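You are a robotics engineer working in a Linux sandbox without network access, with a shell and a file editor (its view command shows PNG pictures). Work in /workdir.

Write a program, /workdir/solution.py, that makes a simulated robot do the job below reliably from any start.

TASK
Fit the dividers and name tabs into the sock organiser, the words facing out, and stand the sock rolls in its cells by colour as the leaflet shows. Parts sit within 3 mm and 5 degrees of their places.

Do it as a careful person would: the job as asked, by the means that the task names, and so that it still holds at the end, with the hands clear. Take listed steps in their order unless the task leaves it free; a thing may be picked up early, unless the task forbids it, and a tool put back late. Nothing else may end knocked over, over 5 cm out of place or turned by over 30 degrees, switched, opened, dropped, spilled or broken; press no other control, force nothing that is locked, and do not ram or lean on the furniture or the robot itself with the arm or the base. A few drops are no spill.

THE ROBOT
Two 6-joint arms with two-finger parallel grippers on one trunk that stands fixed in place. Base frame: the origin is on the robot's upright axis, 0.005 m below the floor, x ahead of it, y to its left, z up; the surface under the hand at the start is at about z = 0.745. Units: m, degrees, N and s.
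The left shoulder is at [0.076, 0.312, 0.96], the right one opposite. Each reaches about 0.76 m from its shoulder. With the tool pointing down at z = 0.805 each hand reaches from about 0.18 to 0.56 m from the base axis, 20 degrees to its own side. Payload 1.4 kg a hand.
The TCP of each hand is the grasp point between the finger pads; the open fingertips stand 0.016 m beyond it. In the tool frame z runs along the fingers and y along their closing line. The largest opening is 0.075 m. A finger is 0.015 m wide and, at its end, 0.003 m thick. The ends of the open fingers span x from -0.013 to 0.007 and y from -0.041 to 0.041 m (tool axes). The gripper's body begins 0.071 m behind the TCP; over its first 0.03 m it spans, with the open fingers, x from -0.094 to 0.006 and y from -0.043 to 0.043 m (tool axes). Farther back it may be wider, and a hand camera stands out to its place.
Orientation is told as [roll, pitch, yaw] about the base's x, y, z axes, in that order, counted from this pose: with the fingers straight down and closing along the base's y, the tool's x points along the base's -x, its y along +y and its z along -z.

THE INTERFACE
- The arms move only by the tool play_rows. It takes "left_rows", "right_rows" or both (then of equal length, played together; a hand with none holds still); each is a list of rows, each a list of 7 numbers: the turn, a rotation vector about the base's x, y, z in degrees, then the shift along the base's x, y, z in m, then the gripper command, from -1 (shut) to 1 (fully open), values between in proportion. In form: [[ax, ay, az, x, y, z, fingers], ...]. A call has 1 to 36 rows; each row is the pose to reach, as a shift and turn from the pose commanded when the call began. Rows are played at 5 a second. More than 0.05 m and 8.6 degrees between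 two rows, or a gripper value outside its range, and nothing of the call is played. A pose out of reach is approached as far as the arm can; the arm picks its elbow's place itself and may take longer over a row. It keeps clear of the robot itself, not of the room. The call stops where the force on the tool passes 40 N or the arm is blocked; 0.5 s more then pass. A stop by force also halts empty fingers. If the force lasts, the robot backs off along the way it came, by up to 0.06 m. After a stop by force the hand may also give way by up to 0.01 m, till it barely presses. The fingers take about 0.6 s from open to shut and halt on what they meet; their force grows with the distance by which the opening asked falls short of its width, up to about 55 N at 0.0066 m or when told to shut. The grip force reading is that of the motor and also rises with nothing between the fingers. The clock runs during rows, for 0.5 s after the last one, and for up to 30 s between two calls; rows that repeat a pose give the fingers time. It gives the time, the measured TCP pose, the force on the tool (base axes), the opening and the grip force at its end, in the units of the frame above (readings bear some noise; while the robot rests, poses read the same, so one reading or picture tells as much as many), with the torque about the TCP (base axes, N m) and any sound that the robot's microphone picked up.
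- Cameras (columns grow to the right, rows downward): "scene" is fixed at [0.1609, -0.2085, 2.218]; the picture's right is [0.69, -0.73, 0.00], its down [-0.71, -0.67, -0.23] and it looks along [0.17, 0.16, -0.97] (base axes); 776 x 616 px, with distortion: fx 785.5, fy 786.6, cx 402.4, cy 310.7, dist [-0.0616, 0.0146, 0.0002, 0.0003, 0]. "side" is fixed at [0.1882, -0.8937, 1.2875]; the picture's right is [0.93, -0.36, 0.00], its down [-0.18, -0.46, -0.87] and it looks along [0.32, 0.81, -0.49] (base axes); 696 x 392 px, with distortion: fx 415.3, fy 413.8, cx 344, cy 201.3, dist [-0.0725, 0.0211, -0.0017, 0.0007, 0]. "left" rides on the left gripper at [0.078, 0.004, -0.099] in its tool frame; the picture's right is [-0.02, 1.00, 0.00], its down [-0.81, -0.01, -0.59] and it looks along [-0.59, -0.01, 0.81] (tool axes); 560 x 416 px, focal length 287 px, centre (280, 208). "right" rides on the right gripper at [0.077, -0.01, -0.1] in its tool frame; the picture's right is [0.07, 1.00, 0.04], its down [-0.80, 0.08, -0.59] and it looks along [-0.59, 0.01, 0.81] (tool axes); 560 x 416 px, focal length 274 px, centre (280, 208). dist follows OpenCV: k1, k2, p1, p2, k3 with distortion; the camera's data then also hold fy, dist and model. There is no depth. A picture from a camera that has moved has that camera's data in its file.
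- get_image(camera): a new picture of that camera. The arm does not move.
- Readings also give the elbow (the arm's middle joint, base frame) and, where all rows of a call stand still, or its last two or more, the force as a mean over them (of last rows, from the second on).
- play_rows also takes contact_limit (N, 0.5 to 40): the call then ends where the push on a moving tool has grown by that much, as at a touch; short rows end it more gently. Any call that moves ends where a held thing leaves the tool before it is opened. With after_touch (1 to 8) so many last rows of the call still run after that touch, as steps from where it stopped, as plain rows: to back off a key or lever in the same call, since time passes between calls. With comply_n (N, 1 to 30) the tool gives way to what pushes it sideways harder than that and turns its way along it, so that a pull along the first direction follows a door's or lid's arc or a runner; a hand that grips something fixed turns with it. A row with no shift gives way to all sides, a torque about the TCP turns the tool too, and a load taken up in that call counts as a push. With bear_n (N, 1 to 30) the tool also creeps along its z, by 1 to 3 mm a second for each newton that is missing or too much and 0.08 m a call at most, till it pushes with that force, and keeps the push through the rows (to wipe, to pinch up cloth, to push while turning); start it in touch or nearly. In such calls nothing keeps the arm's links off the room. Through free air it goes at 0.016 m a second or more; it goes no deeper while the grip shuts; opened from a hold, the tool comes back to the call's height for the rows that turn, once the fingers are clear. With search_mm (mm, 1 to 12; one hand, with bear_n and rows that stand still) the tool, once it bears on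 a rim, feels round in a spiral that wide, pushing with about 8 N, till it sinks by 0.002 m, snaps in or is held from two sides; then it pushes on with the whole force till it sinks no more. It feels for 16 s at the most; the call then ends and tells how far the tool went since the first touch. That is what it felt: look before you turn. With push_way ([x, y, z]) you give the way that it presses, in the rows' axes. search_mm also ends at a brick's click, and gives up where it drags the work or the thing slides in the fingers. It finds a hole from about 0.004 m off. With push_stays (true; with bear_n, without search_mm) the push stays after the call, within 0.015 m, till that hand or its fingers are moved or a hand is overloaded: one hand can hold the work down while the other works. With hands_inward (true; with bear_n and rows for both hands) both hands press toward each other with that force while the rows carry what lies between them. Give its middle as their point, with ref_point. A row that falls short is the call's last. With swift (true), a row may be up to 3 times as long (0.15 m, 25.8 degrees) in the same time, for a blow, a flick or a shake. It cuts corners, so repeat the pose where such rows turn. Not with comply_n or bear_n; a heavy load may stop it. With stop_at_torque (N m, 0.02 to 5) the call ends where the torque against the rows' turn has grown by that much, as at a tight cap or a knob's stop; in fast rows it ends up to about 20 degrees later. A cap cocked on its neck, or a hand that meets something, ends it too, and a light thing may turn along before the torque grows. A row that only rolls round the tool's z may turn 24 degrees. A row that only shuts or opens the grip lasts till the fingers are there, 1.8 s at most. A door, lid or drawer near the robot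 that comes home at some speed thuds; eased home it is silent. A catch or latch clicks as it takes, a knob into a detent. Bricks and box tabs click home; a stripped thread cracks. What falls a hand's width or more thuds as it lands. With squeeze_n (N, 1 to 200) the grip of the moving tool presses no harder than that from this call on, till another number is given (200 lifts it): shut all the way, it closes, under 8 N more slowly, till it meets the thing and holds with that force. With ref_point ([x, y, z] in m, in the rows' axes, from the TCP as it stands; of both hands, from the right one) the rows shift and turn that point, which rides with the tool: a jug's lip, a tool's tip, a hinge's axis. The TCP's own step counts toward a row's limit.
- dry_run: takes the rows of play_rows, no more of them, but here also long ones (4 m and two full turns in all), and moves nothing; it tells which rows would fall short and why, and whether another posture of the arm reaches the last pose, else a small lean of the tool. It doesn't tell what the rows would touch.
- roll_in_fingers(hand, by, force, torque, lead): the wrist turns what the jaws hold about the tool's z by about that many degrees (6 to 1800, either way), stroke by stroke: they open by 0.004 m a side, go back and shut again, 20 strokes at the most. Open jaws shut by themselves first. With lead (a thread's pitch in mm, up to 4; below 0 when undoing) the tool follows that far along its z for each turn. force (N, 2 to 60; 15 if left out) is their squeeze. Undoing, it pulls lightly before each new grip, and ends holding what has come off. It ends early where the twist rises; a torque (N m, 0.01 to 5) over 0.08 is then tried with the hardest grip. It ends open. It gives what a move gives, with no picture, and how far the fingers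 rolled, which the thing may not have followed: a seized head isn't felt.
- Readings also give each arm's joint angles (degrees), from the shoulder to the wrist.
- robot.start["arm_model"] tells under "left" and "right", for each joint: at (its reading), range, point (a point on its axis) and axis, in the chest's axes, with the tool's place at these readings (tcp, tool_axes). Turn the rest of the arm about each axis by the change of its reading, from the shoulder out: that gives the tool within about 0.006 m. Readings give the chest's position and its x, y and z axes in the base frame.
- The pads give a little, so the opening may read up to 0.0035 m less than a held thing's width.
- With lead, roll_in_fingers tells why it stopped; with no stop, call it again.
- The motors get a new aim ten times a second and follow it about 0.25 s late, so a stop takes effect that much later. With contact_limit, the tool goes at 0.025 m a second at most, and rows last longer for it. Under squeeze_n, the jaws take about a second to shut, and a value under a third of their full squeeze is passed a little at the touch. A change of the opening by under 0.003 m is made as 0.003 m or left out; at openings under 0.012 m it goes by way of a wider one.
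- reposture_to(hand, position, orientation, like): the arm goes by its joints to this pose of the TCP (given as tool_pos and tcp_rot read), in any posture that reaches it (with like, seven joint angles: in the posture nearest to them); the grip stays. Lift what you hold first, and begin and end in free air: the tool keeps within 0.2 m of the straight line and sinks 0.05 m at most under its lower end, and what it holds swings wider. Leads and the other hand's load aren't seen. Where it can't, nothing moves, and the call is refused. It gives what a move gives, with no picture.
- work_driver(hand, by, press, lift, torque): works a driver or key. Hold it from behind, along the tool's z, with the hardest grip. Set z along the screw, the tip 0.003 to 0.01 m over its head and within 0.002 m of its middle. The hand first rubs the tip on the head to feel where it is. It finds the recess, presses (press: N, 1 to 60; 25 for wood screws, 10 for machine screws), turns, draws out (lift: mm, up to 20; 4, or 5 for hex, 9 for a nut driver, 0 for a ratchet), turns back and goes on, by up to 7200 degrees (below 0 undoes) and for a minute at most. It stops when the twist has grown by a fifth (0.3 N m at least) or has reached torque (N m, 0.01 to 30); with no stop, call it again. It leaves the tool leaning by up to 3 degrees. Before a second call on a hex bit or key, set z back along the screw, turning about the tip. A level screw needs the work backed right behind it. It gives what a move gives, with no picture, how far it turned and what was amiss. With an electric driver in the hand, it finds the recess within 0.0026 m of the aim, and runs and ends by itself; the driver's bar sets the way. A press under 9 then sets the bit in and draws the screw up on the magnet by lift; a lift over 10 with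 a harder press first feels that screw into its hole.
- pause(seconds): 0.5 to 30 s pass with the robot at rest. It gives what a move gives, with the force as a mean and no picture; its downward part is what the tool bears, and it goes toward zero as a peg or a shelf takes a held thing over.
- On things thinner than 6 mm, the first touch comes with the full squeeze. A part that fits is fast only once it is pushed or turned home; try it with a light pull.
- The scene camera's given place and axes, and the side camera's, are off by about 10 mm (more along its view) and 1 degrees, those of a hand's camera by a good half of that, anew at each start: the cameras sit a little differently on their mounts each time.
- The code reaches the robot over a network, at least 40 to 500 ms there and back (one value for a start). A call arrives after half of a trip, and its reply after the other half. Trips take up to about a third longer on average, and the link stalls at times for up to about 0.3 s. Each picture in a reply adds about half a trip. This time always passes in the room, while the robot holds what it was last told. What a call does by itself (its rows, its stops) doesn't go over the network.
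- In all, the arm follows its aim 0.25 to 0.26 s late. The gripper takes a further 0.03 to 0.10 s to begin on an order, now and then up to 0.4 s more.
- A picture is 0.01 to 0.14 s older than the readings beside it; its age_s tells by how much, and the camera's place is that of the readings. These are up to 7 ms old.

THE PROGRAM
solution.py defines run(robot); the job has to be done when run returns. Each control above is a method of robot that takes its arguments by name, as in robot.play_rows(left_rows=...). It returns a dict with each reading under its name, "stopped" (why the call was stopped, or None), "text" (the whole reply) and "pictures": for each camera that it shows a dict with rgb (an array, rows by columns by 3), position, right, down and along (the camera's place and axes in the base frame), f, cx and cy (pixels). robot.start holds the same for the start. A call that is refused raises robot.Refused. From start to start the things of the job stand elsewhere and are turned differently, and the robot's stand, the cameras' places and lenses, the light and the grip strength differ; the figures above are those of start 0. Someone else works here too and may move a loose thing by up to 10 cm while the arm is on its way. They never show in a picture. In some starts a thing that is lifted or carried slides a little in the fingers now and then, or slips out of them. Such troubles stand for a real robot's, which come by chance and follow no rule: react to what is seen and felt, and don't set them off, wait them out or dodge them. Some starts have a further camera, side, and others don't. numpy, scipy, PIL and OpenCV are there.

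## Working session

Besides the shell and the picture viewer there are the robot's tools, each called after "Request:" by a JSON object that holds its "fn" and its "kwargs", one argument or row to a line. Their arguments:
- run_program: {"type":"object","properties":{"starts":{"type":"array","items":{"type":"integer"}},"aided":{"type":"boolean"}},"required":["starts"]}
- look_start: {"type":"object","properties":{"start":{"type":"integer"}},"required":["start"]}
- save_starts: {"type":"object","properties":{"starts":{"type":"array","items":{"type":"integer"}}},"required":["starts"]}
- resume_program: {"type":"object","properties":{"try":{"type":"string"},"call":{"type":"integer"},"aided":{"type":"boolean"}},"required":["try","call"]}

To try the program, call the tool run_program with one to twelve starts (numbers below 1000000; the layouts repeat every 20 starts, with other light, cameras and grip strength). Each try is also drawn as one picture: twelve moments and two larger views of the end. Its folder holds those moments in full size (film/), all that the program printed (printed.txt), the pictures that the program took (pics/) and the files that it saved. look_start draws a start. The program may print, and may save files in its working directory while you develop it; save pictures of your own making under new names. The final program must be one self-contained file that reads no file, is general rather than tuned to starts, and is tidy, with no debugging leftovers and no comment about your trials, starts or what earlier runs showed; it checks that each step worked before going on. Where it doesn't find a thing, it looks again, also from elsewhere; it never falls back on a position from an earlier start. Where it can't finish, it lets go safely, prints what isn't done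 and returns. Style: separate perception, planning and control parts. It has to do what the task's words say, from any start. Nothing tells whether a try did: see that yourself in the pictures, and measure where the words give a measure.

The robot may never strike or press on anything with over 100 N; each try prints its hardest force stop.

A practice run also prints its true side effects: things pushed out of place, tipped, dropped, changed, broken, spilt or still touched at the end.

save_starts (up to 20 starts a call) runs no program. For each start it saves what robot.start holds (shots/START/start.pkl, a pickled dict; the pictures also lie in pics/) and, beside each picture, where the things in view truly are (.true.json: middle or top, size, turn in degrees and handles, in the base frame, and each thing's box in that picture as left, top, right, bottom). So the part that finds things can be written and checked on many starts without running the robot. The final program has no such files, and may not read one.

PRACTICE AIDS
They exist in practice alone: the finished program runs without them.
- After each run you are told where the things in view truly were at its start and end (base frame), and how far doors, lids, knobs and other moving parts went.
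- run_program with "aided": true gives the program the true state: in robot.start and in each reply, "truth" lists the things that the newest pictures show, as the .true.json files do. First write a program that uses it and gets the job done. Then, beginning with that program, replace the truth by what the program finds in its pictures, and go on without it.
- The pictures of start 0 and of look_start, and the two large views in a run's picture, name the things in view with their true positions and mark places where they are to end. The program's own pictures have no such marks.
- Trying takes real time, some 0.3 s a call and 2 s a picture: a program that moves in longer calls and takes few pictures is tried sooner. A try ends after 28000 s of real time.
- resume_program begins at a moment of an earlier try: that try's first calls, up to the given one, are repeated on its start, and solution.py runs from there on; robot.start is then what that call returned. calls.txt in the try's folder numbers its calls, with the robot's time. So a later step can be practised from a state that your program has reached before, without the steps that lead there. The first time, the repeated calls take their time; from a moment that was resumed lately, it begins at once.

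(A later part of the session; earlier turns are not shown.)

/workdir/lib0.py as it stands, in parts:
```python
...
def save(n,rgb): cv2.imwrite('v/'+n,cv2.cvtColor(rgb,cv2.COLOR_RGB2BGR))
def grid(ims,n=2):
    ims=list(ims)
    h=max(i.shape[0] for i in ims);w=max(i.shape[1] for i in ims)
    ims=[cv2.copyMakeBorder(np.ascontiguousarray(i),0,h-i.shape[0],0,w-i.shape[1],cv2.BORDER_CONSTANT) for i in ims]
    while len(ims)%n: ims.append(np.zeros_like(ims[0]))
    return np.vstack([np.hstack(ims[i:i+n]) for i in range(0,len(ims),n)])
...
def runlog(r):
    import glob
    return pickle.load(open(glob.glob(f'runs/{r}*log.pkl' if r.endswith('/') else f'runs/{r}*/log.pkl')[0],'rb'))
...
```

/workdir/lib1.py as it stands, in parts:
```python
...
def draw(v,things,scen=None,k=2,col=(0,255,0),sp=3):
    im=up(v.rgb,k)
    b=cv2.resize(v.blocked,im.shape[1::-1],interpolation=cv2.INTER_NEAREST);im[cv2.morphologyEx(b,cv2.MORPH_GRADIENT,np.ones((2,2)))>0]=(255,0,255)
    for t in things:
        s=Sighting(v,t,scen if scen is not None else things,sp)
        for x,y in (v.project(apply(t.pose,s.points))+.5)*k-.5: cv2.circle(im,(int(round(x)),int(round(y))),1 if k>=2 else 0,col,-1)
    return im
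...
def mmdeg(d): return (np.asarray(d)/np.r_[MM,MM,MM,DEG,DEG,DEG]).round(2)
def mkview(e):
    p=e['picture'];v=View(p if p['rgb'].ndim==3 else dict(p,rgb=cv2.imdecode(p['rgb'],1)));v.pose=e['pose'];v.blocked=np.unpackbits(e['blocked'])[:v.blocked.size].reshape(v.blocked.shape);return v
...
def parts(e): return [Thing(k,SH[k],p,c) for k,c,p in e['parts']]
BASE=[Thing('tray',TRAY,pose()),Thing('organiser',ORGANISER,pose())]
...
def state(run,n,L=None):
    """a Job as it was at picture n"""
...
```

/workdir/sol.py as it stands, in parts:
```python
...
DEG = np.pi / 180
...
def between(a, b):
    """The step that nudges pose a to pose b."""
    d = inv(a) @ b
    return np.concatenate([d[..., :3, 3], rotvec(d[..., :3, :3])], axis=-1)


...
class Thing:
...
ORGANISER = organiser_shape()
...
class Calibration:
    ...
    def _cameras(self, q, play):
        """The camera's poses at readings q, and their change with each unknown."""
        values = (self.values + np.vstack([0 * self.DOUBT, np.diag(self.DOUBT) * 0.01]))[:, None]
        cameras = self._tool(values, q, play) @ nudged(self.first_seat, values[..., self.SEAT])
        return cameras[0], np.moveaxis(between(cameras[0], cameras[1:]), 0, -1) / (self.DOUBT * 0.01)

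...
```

```bash
cd /workdir && cat > t52.py <<'E'
from lib1 import *
import sys
for r in sys.argv[1:]:
    L=runlog(r+'/');job=state(r,min(160,len(L)-1),L)
    for a in job.crew.arms:
        c=a.calibration;q,play,seen,w=map(np.array,zip(*c.pictures));m=mmdeg(between(c._cameras(q,play)[0],seen));E=[e for e in L[:160] if e.get('side')==a.side]
        print(r[9:],a.side[0],len(q),'seat',mmdeg(c.values[c.SEAT]).round(1),'zero',(c.values[c.ZERO]/DEG).round(1),'rms',m.std(0),'grain %.1f share %.2f'%(np.median([mkview(e).grain for e in E[:10]]),np.mean([e['share'] for e in E])))
E
python3 t52.py 019_start12{0,1,3,4,7} 019_start131 018_start10{3,5,6}; python3 - <<'E'
from lib1 import *
L=runlog('019_start120/');ims=[]
for n,(x,y) in ((77,(230,0)),(108,(110,0))):
    e=L[n];v=mkview(e);B=[BASE[0],Thing('o',ORGANISER,e['org'])];P=parts(e);im=draw(v,B+P,B+P,3,sp=5);ims.append(im[y*3:y*3+720,x*3:x*3+690])
save('a.png',grid(ims,2))
E
```

```text
120 l 62 seat [ 3.7  3.6 -3.8  0.4  0.2  0.1] zero [ 0.   0.3  0.6  1.5 -0.1 -1.3] rms [0.48 0.52 0.38 0.07 0.09 0.07] grain 1.9 share 0.53
120 r 89 seat [-1.5 -0.6 -9.2  0.4 -0.1 -0. ] zero [ 0.  -0.2  0.2 -2.2  1.  -1.9] rms [0.53 0.36 0.32 0.06 0.1  0.06] grain 2.3 share 0.53
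121 l 57 seat [  1.4   2.  -10.7   0.2  -0.    0. ] zero [ 0.   0.2  0.6  0.4  0.5 -2.9] rms [0.58 0.49 0.6  0.07 0.1  0.08] grain 2.0 share 0.59
121 r 84 seat [ 4.3 -2.5 -5.1  0.4  0.1 -0.1] zero [ 0.   0.3  0.   0.9 -0.4  2.3] rms [0.41 0.38 0.31 0.07 0.07 0.09] grain 1.9 share 0.59
123 l 76 seat [  0.   -4.  -10.   -0.2  -0.2  -0.2] zero [-0.   0.3 -0.   1.7 -1.3 -0.5] rms [0.34 0.45 0.51 0.1  0.09 0.08] grain 2.4 share 0.60
123 r 76 seat [ 3.3  1.5  3.2 -0.2  0.5  0.2] zero [-0.   0.6  0.8 -0.8  0.9  1.4] rms [0.33 0.4  0.31 0.08 0.07 0.07] grain 2.0 share 0.58
124 l 61 seat [ 3.4 -3.1 14.1  0.5  0.4  0.2] zero [-0.  -0.1  0.3  2.4 -0.1  1.9] rms [0.59 0.61 0.53 0.08 0.09 0.09] grain 2.4 share 0.59
124 r 77 seat [ 3.3 -0.3 -6.9 -0.   0.5  0.3] zero [-0.   0.5  0.1  1.   0.  -0. ] rms [0.54 0.39 0.39 0.05 0.12 0.09] grain 2.3 share 0.47
127 l 74 seat [ 4.8 -3.6  9.1  0.2  0.4  0.3] zero [-0.  -0.   0.6 -1.9  0.5 -1.8] rms [0.44 0.42 0.46 0.07 0.09 0.1 ] grain 2.7 share 0.64
127 r 80 seat [-3.6 -1.6 -1.   0.5  0.2  0.2] zero [-0.   0.4  0.1  1.7 -0.1  1. ] rms [0.44 0.4  0.35 0.08 0.09 0.08] grain 1.7 share 0.59
131 l 63 seat [-6.8 -6.4 -6.  -0.2 -0.   0.2] zero [ 0.  -0.1 -0.2 -1.3 -2.1  0.8] rms [0.63 0.5  1.35 0.07 0.12 0.11] grain 1.6 share 0.48
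131 r 71 seat [ 0.4  2.4  1.9  0.2 -0.1 -0.2] zero [-0.  -0.3  0.4 -3.1 -1.1  4.5] rms [0.62 0.64 0.8  0.12 0.12 0.11] grain 1.9 share 0.50
103 l 68 seat [-4.2 -3.  -3.2 -0.7  0.2  0.3] zero [ 0.   0.2  0.2  1.4 -1.3 -1.2] rms [0.46 0.53 0.53 0.08 0.11 0.09] grain 2.4 share 0.54
103 r 82 seat [ 0.2  3.6  1.9 -0.4  0.2  0.2] zero [-0.   0.5  0.7 -0.8  0.9  0.9] rms [0.58 0.48 0.54 0.09 0.09 0.08] grain 2.2 share 0.63
105 l 69 seat [-5.6  0.9 -4.1 -0.  -0.2  0.1] zero [-0.   0.4  0.   2.2  0.4 -2.3] rms [0.66 0.68 0.57 0.12 0.07 0.1 ] grain 2.1 share 0.62
105 r 88 seat [-7.7 -1.9  7.  -0.  -0.3 -0.1] zero [-0.   0.3  0.6  1.4  2.7  1.8] rms [0.46 0.51 0.39 0.09 0.1  0.08] grain 2.0 share 0.64
106 l 62 seat [-1.3  5.5 -7.5  0.   0.2  0.3] zero [ 0.   0.3  0.5 -1.  -0.7 -2.3] rms [0.47 0.42 0.56 0.07 0.06 0.08] grain 2.9 share 0.62
106 r 79 seat [-4.4 -3.2  7.1  0.4 -0.4 -0.2] zero [-0.  -0.1  0.2  2.9  2.3 -2.2] rms [0.47 0.55 0.37 0.11 0.1  0.07] grain 2.3 share 0.50
```

View /workdir/v/a.png

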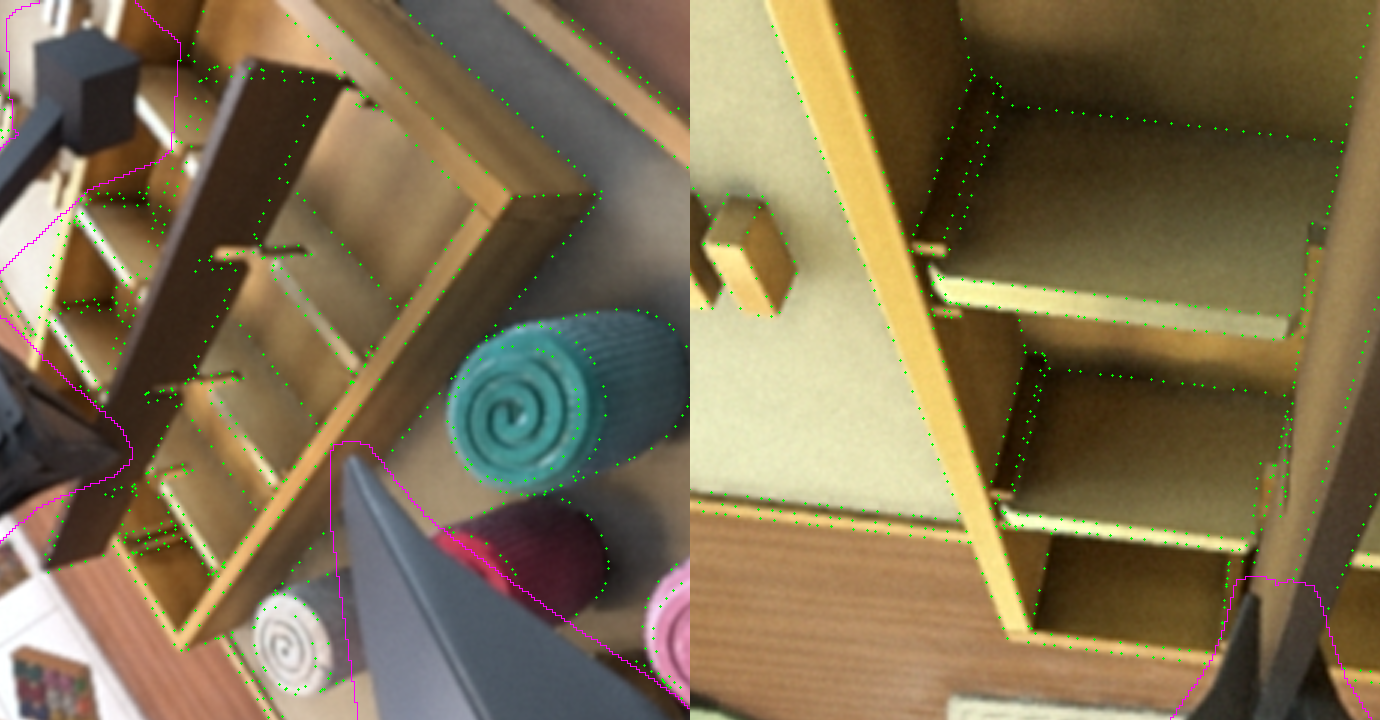

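```bash
cd /workdir && ls && wc -l src/* && cat full.py && cat brief.py && cat ed.py && cat build.py
```

```text
ba.py
brief.py
build.py
dev.py
e1.py
e2.py
e3.py
e4.py
e5.py
e6.py
e7.py
e8.py
e9.py
ed.py
ex1.py
ex2.py
ex3.py
ex4.py
ex5.py
ex6.py
ex7.py
ex7b.py
ex8.py
ex9.py
ex_base.py
full.py
kin0.py
lg.sh
lib0.py
lib1.py
mem.py
mk7.py
par.sh
pics
runs
shots
show.py
sol.py
solution.py
src
start0
t1.py
t10.py
t11.py
t12.py
t13.py
t14.py
t15.py
t16.py
t17.py
t18.py
t19.py
t2.py
t20.py
t21.py
t22.py
t23.py
t24.py
t24b.py
t25.py
t26.py
t27.py
t28.py
t29.py
t3.py
t30.py
t31.py
t32.py
t33.py
t34.py
t35.py
t36.py
t37.py
t38.py
t39.py
t4.py
t40.py
t41.py
t42.py
t43.py
t44.py
t45.py
t46.py
t47.py
t48.py
t49.py
t5.py
t50.py
t51.py
t52.py
t6.py
t7.py
t8.py
t9.py
v
zoom.py
   113 src/a_geom.py
    64 src/b_kin.py
   150 src/c_shape.py
   113 src/d_models.py
   300 src/e_fit.py
   203 src/f_find.py
   102 src/g_calib.py
   204 src/h_space.py
   218 src/i_plan.py
    85 src/j_goal.py
   153 src/k_arm.py
   163 src/l_crew.py
    82 src/l_scout.py
   204 src/m_move.py
   138 src/n_job.py
  2292 total
_run=run
def run(robot):
    try: _run(robot)
    except Exception:
        import traceback;print(traceback.format_exc())
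    finally:
        import resource;print('peak MB',resource.getrusage(0).ru_maxrss//1024)
        pickle.dump(KEPT,open('log.pkl','wb'));print('cpu',time.process_time(),'\n'*3000)
# one line per transfer; plain successful roll/divider transfers are compressed
import sys,re,numpy as np,glob
num=lambda s:np.array(re.findall(r'-?\d+\.?\d*(?:e[-+]\d+)?|inf',s),float)
f1=lambda v:'['+' '.join(f'{x:.0f}' if abs(x)>=10 else f'{x:.1f}' for x in v)+']'
for f in sorted(sum([glob.glob(f'runs/{r}/printed.txt') for r in sys.argv[1:]],[])):
    B=open(f).read().split('\n== ');print('#####',f.split('/')[1],end='');plain=False
    for b in B:
        L=[l.strip() for l in b.split('\n') if l.strip()];ev=[];pl=None;odd=False
        for l in L:
            if l.startswith('plan'): pl=l;n=num(l);ev.append(f"{'L' if 'left hand' in l else 'R'} c{n[0]:.1f} {f1(n[2:5])}>{f1(n[5:8])} o{n[10]:.0f} t{n[12]:.0f}/{n[13]:.0f} d{n[14]:.0f}")
            elif l.startswith('placed'): p=num(l);ev.append(('' if 'True' in l else 'UNSEEN')+f1(p));odd|='False' in l or np.abs(p).max()>4
            elif l.startswith('load') and ('False' in l or np.abs(num(l)[:6]).max()>4): ev.append('slid'+('?' if 'False' in l else '')+f1(num(l)[[0,2,4]]));odd=True
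            elif l.startswith(('!!','Setback','Not done','Traceback','File')) or 'Error' in l:
                if 'resync' not in l: ev.append(re.sub(r'\s+',' ',re.sub(r'(\.\d\d)\d+',r'\1',l))[:130]);odd=True
        ins=[l for l in L if l.startswith('inspect')]
        if pl and not odd and 'tab' not in L[0] and len(ev)==2: print('' if plain else '\n ',L[0].split()[0][:3]+f'{np.linalg.norm(p[:3]):.1f}',end='');plain=True
        elif ev: print('\n ',' '.join(L[0].split()[:3]),'t%.0f'%num(L[0])[-3] if b is not B[0] else '','#%d'%num([l for l in L+['look 0'] if l.startswith('look')][0])[0],'; '.join(ev),end='');plain=False
        if ins: print('\n  inspect',[(l.split()[1],*map(float,num(l)[1:3])) for l in ins if num(l)[2]>.7 or num(l)[1]<.45],end='');plain=False
    print('\n ',[l[:12] for l in L if l.startswith(('Done','cpu'))])
def sub(f,a,b,n=1):
    s=open('src/'+f).read();assert a in s,(f,a);open('src/'+f,'w').write(s.replace(a,b) if n==0 else s.replace(a,b,n))
def cut(f,a,b,new):
    s=open('src/'+f).read();i=s.index(a);j=s.index(b,i+1) if b else len(s);open('src/'+f,'w').write(s[:i]+new+s[j:])
import glob,sys,re
src=''.join(open(f).read() for f in sorted(glob.glob('src/*.py')))
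dev=open('dev.py').read()
open('sol.py','w').write(src+dev)
if len(sys.argv)>1:
    if sys.argv[1]=='final':
        out=re.sub(r'(?m)^\s*(log|keep)\(.*\n','',src).rstrip()+'\n'
    else: out=src+dev+''.join('\n\n'+open(f).read() for f in sys.argv[1:] if f!='dev')
    open('solution.py','w').write(out)
```

```bash
cd /workdir && cat src/g_calib.py src/l_crew.py
```

```text
class Calibration:
    """Learns from located pictures where an arm's tool and camera truly are, in the tray's frame.

    Its unknowns: the pose of the arm's foot, the camera's seat, and each joint's zero, sag, play and ripple.
    """

    FOOT, SEAT, ZERO, SAG, PLAY, SINE, COSINE = (slice(6 * k, 6 * k + 6) for k in range(7))
    MASSES = (0.0, 1.5, 1.0, 0.5, 0.4, 0.7)
    USUAL = np.r_[0, 0, 0, 0, -0.9, np.zeros(14), 0.045, 0, 0.62, 0.8, 0, -0.1, np.zeros(17)] * DEG
    DOUBT = np.r_[np.array([16, 14, 14]) * MM, np.array([0.2, 0.35, 1.2]) * DEG,
                  np.array([4, 4, 9]) * MM, np.array([0.4, 0.4, 0.4]) * DEG,
                  np.array([0.1, 0.35, 0.4, 2.4, 1.3, 2.6]) * DEG, np.array([0.01, 0.02, 0.02, 0.2, 0.2, 0.01]) * DEG,
                  np.array([0.04, 0.02, 0.02, 0.02, 0.02, 0.04]) * DEG, np.tile([0.02, 0.09, 0.04, 0.1, 0.03, 0.04], 2) * DEG]
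    SCATTER = spread(0.45, 0.45, 0.35, 0.06, 0.06, 0.07)

    def __init__(self, kinematics, base, seat):
        self.kinematics, self.first_foot, self.first_seat = kinematics, base @ pose(kinematics.foot), seat
        self.values, self.covariance = self.USUAL.copy(), np.diag(self.DOUBT ** 2)
        self.pictures = []

    def _base(self, values):
        return nudged(self.first_foot, values[..., self.FOOT]) @ pose(-self.kinematics.foot)

    @property
    def base(self):
        """The frame in which the arm's readings hold."""
        return self._base(self.values)

    @property
    def seat(self):
        """The camera's pose in the tool's frame."""
        return nudged(self.first_seat, self.values[self.SEAT])

    @property
    def doubt(self):
        """About how far off the hand's place may still be."""
        return np.sqrt(np.diag(self.camera(np.radians([0, 30, 10, -50, 0, 0]), np.zeros(6))[1])[:3].max())

    def _loads(self, q):
        frames = self.kinematics.frames(q)
        middles = [(a[..., :3, 3] + b[..., :3, 3]) / 2 for a, b in zip(frames, frames[1:])]
        middles[5] = frames[5][..., :3, 3] - 0.08 * frames[5][..., :3, 2]
        loads = []
        for j, axis in enumerate(Kinematics.AXES):
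            lever = sum(m * (c - frames[j][..., :3, 3]) for m, c in zip(self.MASSES[j:], middles[j:]))
            loads.append((np.cross(lever, -9.81 * Z) * (frames[j][..., :3, :3] @ axis)).sum(axis=-1))
        return np.stack(loads, axis=-1)

    def _errors(self, values, q, play=0.0):
        return (values[..., self.ZERO] + values[..., self.SAG] * self._loads(q) + values[..., self.PLAY] * play
                + values[..., self.SINE] * np.sin(2 * q) + values[..., self.COSINE] * np.cos(2 * q))

    def _tool(self, values, q, play):
        return self._base(values) @ self.kinematics.forward(q + self._errors(values, q, play))

    def _cameras(self, q, play):
        """The camera's poses at readings q, and their change with each unknown."""
        values = (self.values + np.vstack([0 * self.DOUBT, np.diag(self.DOUBT) * 0.01]))[:, None]
        cameras = self._tool(values, q, play) @ nudged(self.first_seat, values[..., self.SEAT])
        return cameras[0], np.moveaxis(between(cameras[0], cameras[1:]), 0, -1) / (self.DOUBT * 0.01)

    def tool(self, q, play=0.0):
        return self._tool(self.values, q, play)

    def frames(self, q):
        return [self.base @ frame for frame in self.kinematics.frames(q + self._errors(self.values, q))]

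    def camera(self, q, play):
        """The camera's expected pose and its covariance."""
        (camera,), (change,) = self._cameras(q[None], play)
        return camera, change @ self.covariance @ change.T + self.SCATTER

    def worth(self, q):
        """How much a picture from each of these postures would teach."""
        changes = self._cameras(q, 0.0)[1]
        return np.linalg.slogdet(changes @ self.covariance @ np.swapaxes(changes, 1, 2) + self.SCATTER)[1]

    def joints(self, tools):
        """The readings at which the tool truly has these poses, and the room left to the arm's limits."""
        true, reached = self.kinematics.inverse(inv(self.base) @ tools)
        q = true - self._errors(self.values, true - self.values[self.ZERO])
        return q, np.where(reached, self.kinematics.room(q), -1.0)

    def learn_picture(self, q, play, camera, covariance):
        self.pictures.append((q, play, camera, np.linalg.inv(covariance + self.SCATTER)))
        self._solve()

    def _solve(self):
        q, play, seen, weights = map(np.array, zip(*self.pictures))
        for turn in range(3):
            normal = np.diag(self.DOUBT ** -2.0)
            slope = normal @ (self.USUAL - self.values)
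            cameras, changes = self._cameras(q, play)
            misses = between(cameras, seen)
            trust = 1 / (1 + min(turn, 1) * np.einsum("ni,nij,nj->n", misses, weights, misses) / 25)
            weighted = np.swapaxes(changes, 1, 2) @ weights * trust[:, None, None]
            normal += (weighted @ changes).sum(axis=0)
            slope += np.einsum("nij,nj->i", weighted, misses)
            self.covariance = np.linalg.inv(normal)
            self.values = self.values + self.covariance @ slope


class Crew:
    """Both arms and the cameras: gets about and looks."""

    PARKED = np.radians([80, 7, 7, -14, 0, 0])

    def __init__(self, robot, scene):
        self.robot, self.scene = robot, scene
        self.arms = [Arm(robot, "left"), Arm(robot, "right")]
        self.rng = np.random.default_rng(0)
        self.fixed_pose = None

    def other(self, arm):
        return self.arms[arm is self.arms[0]]

    def space(self, arm):
        other = self.other(arm)
        return Space(arm.calibration, self.scene.ground(arm.load), arm_balls(other.calibration.frames(other.q)))

    def parking(self, arm):
        return self.PARKED * (np.sign(arm.kinematics.foot[1]), 1, 1, 1, 1, 1)

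    def travel(self, arm, goal, insist=True):
        """Brings an arm, and what it holds, through free air to a posture; the other arm makes way if it must."""
        space = self.space(arm)
        gate = space.gate(arm.tool)
        if gate is not None:
            arm.glide(gate)
        load = np.zeros((0, 3)) if arm.load is None else apply(arm.held, arm.load.shape.skin(0.008))
        way = space.route(arm.q, goal, max(arm.grip, arm.opening), load, self.rng)
        if way is not None:
            arm.run(arm.paced(way))
        elif insist:
            self.park(self.other(arm), insist=False)
            self.travel(arm, goal, insist=False)
        else:
            raise Setback(f"there is no free way for the {arm}")

    def park(self, arm, insist=True):
        if np.abs(arm.q - self.parking(arm)).max() > 2 * DEG:
            self.travel(arm, self.parking(arm), insist)

    def reach(self, arm, tool):
        """Brings a tool through free air to a pose."""
        gate = self.space(arm).gate(tool)
        self.travel(arm, arm.calibration.joints(tool if gate is None else gate)[0])
        if gate is not None:
            arm.glide(tool)

    def take_view(self, arm, target, distances, rating, space=None):
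        """Brings a camera to the best rated of the free viewpoints of a target; tells whether there was one."""
        space = space or self.space(arm)
        q, cameras = space.viewpoints(target, distances, self.rng)
        apart = np.flatnonzero(space.arm_clearance(q[:600]) > 0.025)[:250]
        if not len(apart):
            return False
        q, cameras = q[apart], cameras[apart]
        order = np.argsort(0.04 * np.abs(q - arm.q).max(axis=1) - rating(q, cameras))
        goal = space.first_clear(q[order], WIDEST, 0.018 + 1.5 * arm.calibration.doubt)
        way = None if goal is None else self.space(arm).route(arm.q, goal, WIDEST, np.zeros((0, 3)), self.rng)
        if way is not None:
            arm.grip = WIDEST
            arm.run(arm.paced(way))
        return way is not None

    def picture(self, camera):
        return View(self.robot.get_image(camera=camera)["pictures"][camera])

    def overview(self):
        view = self.picture("scene")
        view.pose = self.fixed_pose
        view.blocked = view.silhouette([part for arm in self.arms for part in arm.hand() + arm.links()], 5)
        keep("scene", view, org=self.scene.organiser.pose, parts=[(t.kind, t.colour, t.pose) for t in self.scene.parts if t.found])
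        return view

    def look(self, arm):
        """A located picture from a hand's camera; the arm's calibration learns from it."""
        view, other, scene = self.picture(arm.side), self.other(arm), self.scene
        expected, covariance = arm.calibration.camera(arm.q, arm.play)
        view.pose = expected
        view.blocked = (view.silhouette(arm.hand(), 4 if len(arm.calibration.pictures) > 4 else 16)
                        | view.silhouette(other.hand(), 4) | view.silhouette(other.links(), 6))
        for last in (False, False, True):
            for carrier in self.arms:
                if carrier.load:
                    carrier.load.pose = carrier.tool @ carrier.held
            view.pose = expected
            fit = locate_hand_camera(view, covariance, [scene.tray, scene.organiser], scene.standing())
            located = view.pose
            if last or not scene.move_organiser(self._organiser_in(view, fit, expected, covariance)):
                break
        share, count = fit.support()
        log("      look", len(KEPT), arm.side, round(share, 2), round(count), np.array([fit.support(t) for t in scene.standing()[:2]]).ravel(), (between(expected, located) / np.repeat([MM, DEG], 3)).round(2))
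        view.pose = expected
        if share > 0.38 and count > 40:
            view.pose = located
            arm.calibration.learn_picture(arm.q, arm.play, located, 6 * fit.covariance[view])
        keep("look", view, side=arm.side, first=(arm.calibration.first_foot, arm.calibration.first_seat), q=arm.q, play=arm.play, aim=arm.aim, tool=arm.tool, opening=arm.opening, cov=6 * fit.covariance[view], share=share, count=count, org=scene.organiser.pose, parts=[(t.kind, t.colour, t.pose) for t in self.scene.parts if t.found], t=arm.reply['t'])
        return view

    def _organiser_in(self, view, fit, expected, covariance):
        """Where a hand camera's view puts the organiser; if it doesn't agree with the tray at all, the overview is asked."""
        scene, landmarks, before = self.scene, [self.scene.tray, self.scene.organiser], self.scene.organiser.pose
        if min(map(fit.merit, landmarks)) < -3:
            place = find_organiser(scene.organiser, [self.overview()], scene.standing())
            if ORGANISER.travel(before, place) > 3 * MM:
                return place
        refine({view: (expected, 4 * covariance), scene.organiser: (before, spread(0.7, 0.7, 0.01, 0.001, 0.001, 0.25))},
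               [(view, thing) for thing in landmarks], scene.standing(), (3, 1.5), 4)
        place, scene.organiser.pose = scene.organiser.pose, before
        return place

    def set_up(self):
        """Brings the arms out of the fixed cameras' way, and finds the tray and the organiser."""
        for arm in self.arms:
            arm.send(arm.paced(self.parking(arm)))
        for _ in range(4):
            view = self.picture("scene")
            if locate_fixed_camera(view, self.scene.tray) > Fit.CLUTTER:
                break
        else:
            raise Setback("the tray isn't seen")
        self.fixed_pose = view.pose
        self.scene.move_organiser(find_organiser(self.scene.organiser, [view], []))
        base = level(0, 0, 0, heading(view.pose @ inv(view.told)))
        base = shifted(base, view.pose[:3, 3] - apply(base, view.told[:3, 3]))
        for arm in self.arms:
            arm.calibration = Calibration(arm.kinematics, base, inv(arm.read_tool) @ self.picture(arm.side).told)

    def calibrate(self, arm):
        """Learns an arm's true geometry from unlike views of the tray; the first is taken with the tool pointing down."""
        calibration = arm.calibration

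        def rating(q, _):
            return 0.08 * calibration.worth(q) if calibration.pictures else -calibration.tool(q)[:, 2, 2]

        for turn in range(20):
            target = np.array([-0.02, np.sign(arm.kinematics.foot[1]) * 0.06 * (turn % 3), 0.075])
            if self.take_view(arm, target, (0.2, 0.3) if len(calibration.pictures) < 2 else (0.14, 0.28), rating):
                self.look(arm)
            if len(calibration.pictures) >= 8:
                return self.park(arm)
        raise Setback(f"the camera of the {arm} doesn't find the tray")

    def lay_down(self, arm):
        """Lowers a load, turned as it is, onto the lowest spot within reach, and lets it go there."""
        part, space = arm.load, self.space(arm)
        skin = apply(pose(rotation=arm.tool[:3, :3]) @ arm.held, part.shape.skin(0.006))
        points = np.concatenate([skin, finger_points()[0] @ arm.tool[:3, :3].T])
        spots = lattice(np.arange(-0.12, 0.13, 0.02), np.arange(-0.38, 0.39, 0.02), [0.0])
        spots[:, 2] = (space.ground.height(spots[:, None] + points) - points[:, 2]).max(axis=1) + 2 * MM
        tools = pose(spots[np.argsort(spots[:, 2])], arm.tool[:3, :3])
        usable = (arm.calibration.joints(tools)[1] > Space.LEAST_ROOM) & (space.body_clearance(tools) > 0)
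        hover = arm.tool
        for tool in tools[usable][:1]:
            with tolerated():
                self.reach(arm, shifted(tool, 0.07 * Z))
                hover = arm.tool
                arm.glide(tool, 0.007)
        arm.load, part.found, part.pose = None, False, pose(arm.tool[:3, 3] * (1, 1, 0))
        arm.set_grip(min(arm.opening + 0.012, WIDEST))
        arm.withdraw(hover)
```

```bash
cd /workdir && cat src/k_arm.py src/m_move.py
```

```text
# =============================================================================
# Control: the arms
# =============================================================================

class Setback(Exception):
    """A step didn't go as planned; the job looks again and makes a new plan."""


@contextlib.contextmanager
def tolerated():
    """Reports a setback and goes on."""
    try:
        yield
    except Setback as setback:
        print(f"Setback: {setback}.")


class Arm:
    """Moves one arm by its joints' readings and tells where its tool truly is."""

    ROWS_PER_CALL = 36
    SLACK = 0.15 * DEG
    FRICTION = np.radians([0.16, 0.45, 0.18, 0.25, 0.26, 0.2])

    def __init__(self, robot, side):
        self.robot, self.side, self.reply = robot, side, robot.start
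        self.kinematics = Kinematics(robot.start, side)
        self.calibration = None
        self.q = self.aim = self.kinematics.inverse(self.read_tool)[0]
        self.play, self.droop = np.zeros(6), np.zeros(3)
        self.grip = self.opening
        self.load, self.held = None, None

    def __str__(self):
        return f"{self.side} hand"

    def reading(self, name):
        return self.reply[f"{self.side}_{name}"]

    @property
    def read_tool(self):
        turn = Rotation.from_euler("xyz", self.reading("tcp_rot"), degrees=True).as_matrix()
        return pose(self.reading("tool_pos"), turn @ TOOL_DOWN)

    @property
    def tool(self):
        return self.calibration.tool(self.q, self.play)

    @property
    def opening(self):
        return self.reading("width")

    def hand(self):
        return hand_parts(self.tool, self.opening)

    def links(self):
        return arm_parts(self.calibration.frames(self.q), self.tool @ self.calibration.seat)

    def _note(self, reply):
        self.reply = reply
        coarse = self.kinematics.from_reading(self.reading("joint angles"))
        tools = self.kinematics.forward(coarse + np.vstack([np.zeros(6), np.eye(6)]) * 0.1 * DEG)
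        scale = np.repeat([0.1 * MM, 0.1 * DEG], 3)
        change = (between(tools[0], tools[1:]) / scale).T
        fine = np.linalg.solve(change.T @ change + 0.3 * np.eye(6), change.T @ (between(tools[0], self.read_tool) / scale))
        q = coarse + fine * 0.1 * DEG
        self.q, self.play = q, np.clip(self.play + (q - self.q) / self.SLACK, -1, 1)

    def send(self, aims, **options):
        """Plays one row for each joint vector; gives the reason if the call was stopped."""
        aims = np.atleast_2d(aims)
        for first in range(0, len(aims), self.ROWS_PER_CALL):
            batch = aims[first:first + self.ROWS_PER_CALL]
            start, tools = self.kinematics.forward(self.aim), self.kinematics.forward(batch)
            rows = np.c_[rotvec(tools[:, :3, :3] @ start[:3, :3].T) / DEG, tools[:, :3, 3] - start[:3, 3],
                         np.full(len(batch), np.clip(2 * self.grip / WIDEST - 1, -1, 1))]
            try:
                self._note(self.robot.play_rows(**{f"{self.side}_rows": rows.tolist()}, **options))
            except self.robot.Refused as refusal:
                return str(refusal)
            self.aim, reason = batch[-1], self.reply["stopped"]
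            if reason or "out of reach" in self.reply["text"]:
                log("!!", reason, [line for line in self.reply["text"].splitlines() if "reach" in line or "sound" in line], (batch[[0, -1]] / DEG).round())
                distance, angle = gap(tools[-1], self.read_tool)
                self._take_up_slack()
                if reason or distance > 0.01 or angle > 2 * DEG:
                    return reason or "it fell short"
        return None

    def _take_up_slack(self):
        """After a stop the commanded pose is unknown; this makes it the pose that the tool has."""
        self.aim = self.q
        try:
            self._note(self.robot.reposture_to(hand=self.side, position=list(self.reading("tool_pos")),
                                               orientation=list(self.reading("tcp_rot")), like=list(self.reading("joint angles"))))
        except self.robot.Refused:
            self.droop = np.zeros(3)
        log("!! resync", (self.q - self.aim) / DEG, self.reply["text"][:12])

    def run(self, aims, **options):
        reason = self.send(aims, **options)
        if reason:
            raise Setback(f"the {self} was stopped: {reason}")

    def paced(self, way, step=0.03, turn=7 * DEG):
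        """Joint vectors along a way, so close together that the tool keeps to these steps."""
        way = np.vstack([self.aim, way])
        fine = np.concatenate([np.linspace(a, b, 40, endpoint=False) for a, b in zip(way, way[1:])] + [way[-1:]])
        tools = self.kinematics.forward(fine)
        distances, angles = gap(tools[:-1], tools[1:])
        joints = np.abs(np.diff(fine, axis=0)).max(axis=1)
        clock = np.r_[0, np.cumsum(np.max([distances / step, angles / turn, joints / turn], axis=0) + 1e-9)]
        ticks = np.linspace(0, clock[-1], int(np.ceil(clock[-1])) + 1)[1:]
        return np.stack([np.interp(ticks, clock, joint) for joint in fine.T], axis=1)

    def glide(self, tool, step=0.02):
        """Moves the tool straight to a pose, leading each joint by its friction and play."""
        distance, angle = gap(self.tool, tool)
        line = blend(self.tool, tool, np.linspace(0, 1, int(max(distance / step, angle / (5 * DEG))) + 2))
        q, room = self.calibration.joints(shifted(line, self.droop))
        if room[1:].min() < 0.3 * DEG:
            raise Setback(f"the {self} can't reach that far")
        way = np.tanh(2 * np.diff(q, axis=0) / self.FRICTION)
        play = np.clip(self.play + 2 * way, -1, 1) * self.calibration.values[Calibration.PLAY]
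        self.run(q[1:] + way * self.FRICTION - play)

    def withdraw(self, tool):
        """Goes straight back up to a free pose, also if a stop breaks the way."""
        for _ in range(3):
            with tolerated():
                return self.glide(tool, 0.012)

    def miss(self, tool):
        """How far the tool, or the farthest end of its load, is from a pose: sideways and upward."""
        points = np.zeros((1, 3)) if self.load is None else apply(self.held, self.load.shape.corners)
        offsets = apply(self.tool, points) - apply(tool, points)
        return np.hypot(offsets[:, 0], offsets[:, 1]).max(), self.tool[2, 3] - tool[2, 3]

    def settle(self, tool, sideways, upward, tries=6):
        """Corrects the tool in free air till it is within these distances of a pose."""
        for _ in range(tries):
            aside, above = self.miss(tool)
            if aside < sideways and abs(above) < upward:
                break
            self.glide(tool)
            self.droop = np.clip(self.droop + 0.2 * (tool - self.tool)[:3, 3], -3 * MM, 3 * MM)
        log("   settle", _, (np.array(self.miss(tool)) / MM).round(1), (self.droop / MM).round(1))

    def set_grip(self, opening, **options):
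        self.grip = opening
        self.run(self.aim, **options)


# =============================================================================
# Control: taking a part and setting it down
# =============================================================================

class Transfer:
    """One move of one part, watched by the other hand's camera."""

    AT_REST = [spread(1.5, 1.5, 0.5, 0.4, 0.4, 1.5), spread(7, 7, 1, 2, 2, 10)]
    IN_HAND = [spread(1, 0.7, 1, 0.7, 1, 0.7), spread(10, 0.7, 8, 1, 15, 1), spread(35, 2, 15, 5, 40, 5)]
    LET_GO = [spread(2, 2, 0.4, 0.25, 0.25, 1.5), spread(4, 4, 8, 8, 8, 8)]
    HELD_UP = 4 * MM

    def __init__(self, crew, part, move):
        self.crew, self.scene, self.part, self.move = crew, crew.scene, part, move
        self.arm, self.watcher, self.ways = move.arm, crew.other(move.arm), handling(part.shape)

    def run(self, wary):
        """Carries out the move; a wary one begins only if the part's neighbours are still in their places."""
        arm, move = self.arm, self.move
        arm.grip = move.take.opening
        self.crew.reach(arm, move.take.hover)
        self._post_watcher([move.take.tool, move.take.hover], move.leave, inv(move.grip))
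        self._take(self._check_part(wary))
        origin = self.part.pose
        try:
            self._deliver(move.place, move.leave)
        finally:
            if arm.load and self._holds(afresh=True):
                self._put_aside(origin)

    def _post_watcher(self, stops, stance, held):
        """Puts the idle hand where it sees the part come to its place and is out of the working arm's way."""
        calibration = self.arm.calibration
        stops = calibration.joints(np.array(stops + [stance.hover, stance.tool]))[0]
        way = np.concatenate([np.linspace(a, b, 6) for a, b in zip(stops, stops[1:])])
        space = Space(self.watcher.calibration, self.scene.ground(), arm_balls(calibration.frames(way)).reshape(-1, 3))
        points = apply(stance.hover @ held, self.part.shape.skin(0.01))
        target, points, hand = points.mean(axis=0), points[::len(points) // 30 + 1], hand_parts(stance.hover, self.move.width)

        def rating(_, cameras):
            eyes = cameras[:, :3, 3]
            seen = [1 - np.any([h.shape.hides(apply(inv(h.pose), eye), apply(inv(h.pose), points)) for h in hand], axis=0).mean()
                    for eye in eyes]
            rays, distances = unit(eyes - target), np.linalg.norm(eyes - target, axis=1)
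            return seen * (0.4 + abs(rays @ stance.tool[:3, 1])) * np.minimum(rays[:, 2] / 0.6, 1) * 0.3 / distances

        if not self.crew.take_view(self.watcher, target, (0.22, 0.42), rating, space):
            self.crew.park(self.watcher, insist=False)

    def _views(self):
        """Pictures from the working hand and, if the part is before its camera, from the other."""
        ahead = apply(inv(self.watcher.tool @ self.watcher.calibration.seat), self.arm.tool[:3, 3])
        return [self.crew.look(arm) for arm in [self.arm] + [self.watcher] * bool(unit(ahead)[2] > 0.75 and ahead[2] < 0.5)]

    def _check_part(self, wary):
        """Looks at the part from above; gives the stance for taking it where it now lies."""
        part, stance, planned, organiser = self.part, self.move.take, self.part.pose, self.scene.organiser.pose
        view = self.crew.look(self.arm)
        if self.scene.organiser.pose is not organiser:
            raise Setback("the organiser has shifted")
        if track(part, [view], self.scene.standing(), pose(part.pose[:3, 3]), self.AT_REST) < PLAUSIBLE - 0.08 * (not wary):
            part.found = False
            raise Setback(f"the {part} is no longer where it was")
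        if part.shape.travel(planned, part.pose) > 6 * MM:
            raise Setback(f"the {part} has shifted")
        neighbours = [other for other in self.scene.parts if other is not part and gap(other.pose, part.pose)[0] < 0.17]
        if wary and self.scene.strike_off(neighbours, [view]):
            raise Setback(f"something near the {part} is no longer where it was")
        change = part.pose @ inv(planned)
        return Stance(stance.cost, change @ stance.tool, stance.opening, change @ stance.hover)

    def _lower(self, tool):
        """Goes down in short steps, which the soft arm can't press hard; tells whether nothing held it up."""
        arm = self.arm
        top = shifted(tool, unit(Z - tool[2, 1] * tool[:3, 1]) * max(arm.miss(tool)[1], 0) / np.hypot(*tool[:2, 1]))
        for stage in blend(top, tool, np.linspace(0, 1, int(gap(top, tool)[0] / 0.013) + 2)[1:]):
            arm.glide(stage, 0.007)
            log("   stage", (np.array(arm.miss(stage)) / MM).round(1), arm.reading("force"))
            if arm.miss(stage)[0] > 2 * MM or arm.miss(stage)[1] > self.HELD_UP:
                arm.glide(shifted(stage, -MM * Z))
            if arm.miss(stage)[1] > self.HELD_UP:
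                log("!! held up", (np.array(arm.miss(stage)) / MM).round(1), arm.miss(tool)[1] / MM)
                return False
        return True

    def _open(self, opening):
        """Opens the fingers, but takes them back from whatever they press on."""
        self.arm.set_grip(opening)
        if self.arm.opening < opening - 2 * MM:
            log("!! jam", opening, self.arm.opening)
            self.arm.set_grip(self.arm.opening - MM)

    def _take(self, stance):
        arm, part, tool = self.arm, self.part, stance.tool
        depth = apply(part.pose, part.shape.corners)[:, 2].max() - apply(tool, finger_points()[0])[:, 2].min()
        try:
            arm.settle(blend(tool, stance.hover, min((depth + 0.008) / self.ways.lift, 1)), MM, 2 * MM)
            part.found = False
            if not self._lower(tool):
                raise Setback(f"the fingers met something on their way down to the {part}")
            arm.settle(tool, MM, MM, 4)
            arm.set_grip(0, squeeze_n=self.ways.squeeze)
            log("   shut", arm.opening, arm.reading("finger_force"), (np.array(arm.miss(tool)) / MM).round(1))
            if not 0.7 * self.move.width - 1.5 * MM < arm.opening < self.move.width + 1.5 * (MM + part.shape.WOBBLE):
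                self._open(stance.opening)
                raise Setback(f"the fingers didn't close on the {part} as they should")
            held = inv(arm.tool) @ part.pose
            held = pose(rotation=turn_onto(held[:3, :3] @ (inv(part.pose) @ tool)[:3, 1], Y)) @ held
            arm.load, arm.held, part.found = part, shifted(held, -held[1, 3] * Y), True
        finally:
            arm.withdraw(stance.hover)

    def _holds(self, afresh=False):
        """Whether the part is still between the fingers; if not, it counts as missing below the hand."""
        if afresh:
            self.arm.send([self.arm.aim] * 5)
        if self.arm.opening < 0.4 * self.move.width:
            log("!! slipped", self.part, self.arm.opening, (self.arm.tool[:3, 3] / MM).round())
            self.arm.load, self.part.found, self.part.pose = None, False, pose(self.arm.tool[:3, 3] * (1, 1, 0))
        return self.arm.load is not None

    def _measure_load(self):
        """Sees how the part now sits in the fingers; tells whether it was seen."""
        if not self._holds():
            raise Setback(f"the {self.part} has left the fingers")
        arm, part, views = self.arm, self.part, self._views()
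        tool = views[0].pose @ inv(arm.calibration.seat)
        part.pose = tool @ arm.held
        seen = track(part, views, self.scene.standing(), tool, self.IN_HAND) > Fit.CLUTTER
        log("   load", seen, between(inv(arm.held), inv(part.pose) @ arm.tool) / np.repeat([MM, DEG], 3), arm.opening)
        if seen:
            arm.held = inv(arm.tool) @ part.pose
        return seen

    def _stance_at(self, place):
        """How the part, held as it is, is best set down at a place; turning the hand far has to pay."""
        arm, ways = self.arm, self.ways
        turns = gap(place @ ways.twins @ inv(arm.held), arm.tool)[1]
        near, free = (one_of(stances(self.crew.space(arm), ways, inv(arm.held)[None], np.array([self.move.width]), place,
                                     ways.releases + ways.makeshifts, twins), 0)
                      for twins in (ways.twins[turns == turns.min()], ways.twins))
        return near if near.cost <= free.cost + 1.5 else free

    def _approach(self, stance):
        distance, angle = gap(self.arm.tool, stance.hover)
        if distance > 0.03 or angle > 15 * DEG:
            self._post_watcher([self.arm.tool], stance, self.arm.held)
            self.crew.reach(self.arm, shifted(stance.hover, 6 * MM * Z))
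        self.arm.settle(stance.hover, MM, 2 * MM)

    def _deliver(self, place, stance):
        """Brings the part over a place, aims till a further look agrees, and sets it down."""
        arm, part = self.arm, self.part
        anchor = self.scene.organiser if covers(self.scene.organiser, place[:3, 3]) else self.scene.tray
        relative = inv(anchor.pose) @ place
        if not self._holds():
            raise Setback(f"the {part} has left the fingers")
        self.crew.reach(arm, shifted(stance.hover, 6 * MM * Z))
        for attempt in range(7):
            aimed, seen = stance.tool, self._measure_load()
            stance = self._stance_at(anchor.pose @ relative)
            change = part.shape.travel(aimed @ arm.held, stance.tool @ arm.held)
            log("   leave", np.array([stance.cost, change / MM, stance.opening / MM, (stance.tool @ arm.held - place)[2, 3] / MM]))
            if not np.isfinite(stance.cost):
                raise Setback(f"the {part} can't be set down as it now sits in the fingers")
            if not seen:
                self._post_watcher([arm.tool], stance, arm.held)
            self._approach(stance)
            if attempt and seen and change < (4 + attempt) * MM and self._set_down(stance):
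                return self._check_placed(anchor.pose @ relative)
        raise Setback(f"the {part} doesn't go into its place")

    def _set_down(self, stance):
        """Lets the part go only if it has come all the way down; tells whether it has."""
        arm, part = self.arm, self.part
        try:
            if self._lower(stance.tool):
                arm.settle(stance.tool, 0.8 * MM, 1.5 * MM, 4 if part.colour else 1)
                if part.shape is not TAB or arm.miss(stance.tool)[1] < 2.5 * MM:
                    arm.load, part.found = None, False
                    self._open(stance.opening)
        finally:
            arm.withdraw(stance.hover)
        return arm.load is None

    def _check_placed(self, place):
        part = self.part
        part.pose, part.found = place, True
        views = self._views()
        part.found = track(part, views, self.scene.standing(), pose(part.pose[:3, 3]), self.LET_GO) > PLAUSIBLE - 0.04
        log("   placed", part.found, between(place, part.pose) / np.repeat([MM, DEG], 3))

    def _put_aside(self, origin):
        """Sets the part down where it came from or at a spare place, and at worst lets it go just above the tray."""
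        places = [origin] + spare_places(self.part.shape, self.scene.ground(self.part), 3)
        options = sorted(((self._stance_at(place), place) for place in places), key=lambda option: option[0].cost)
        for stance, place in options[:4]:
            if self.arm.load and np.isfinite(stance.cost):
                with tolerated():
                    self._deliver(place, stance)
        if self.arm.load:
            self.crew.lay_down(self.arm)
```

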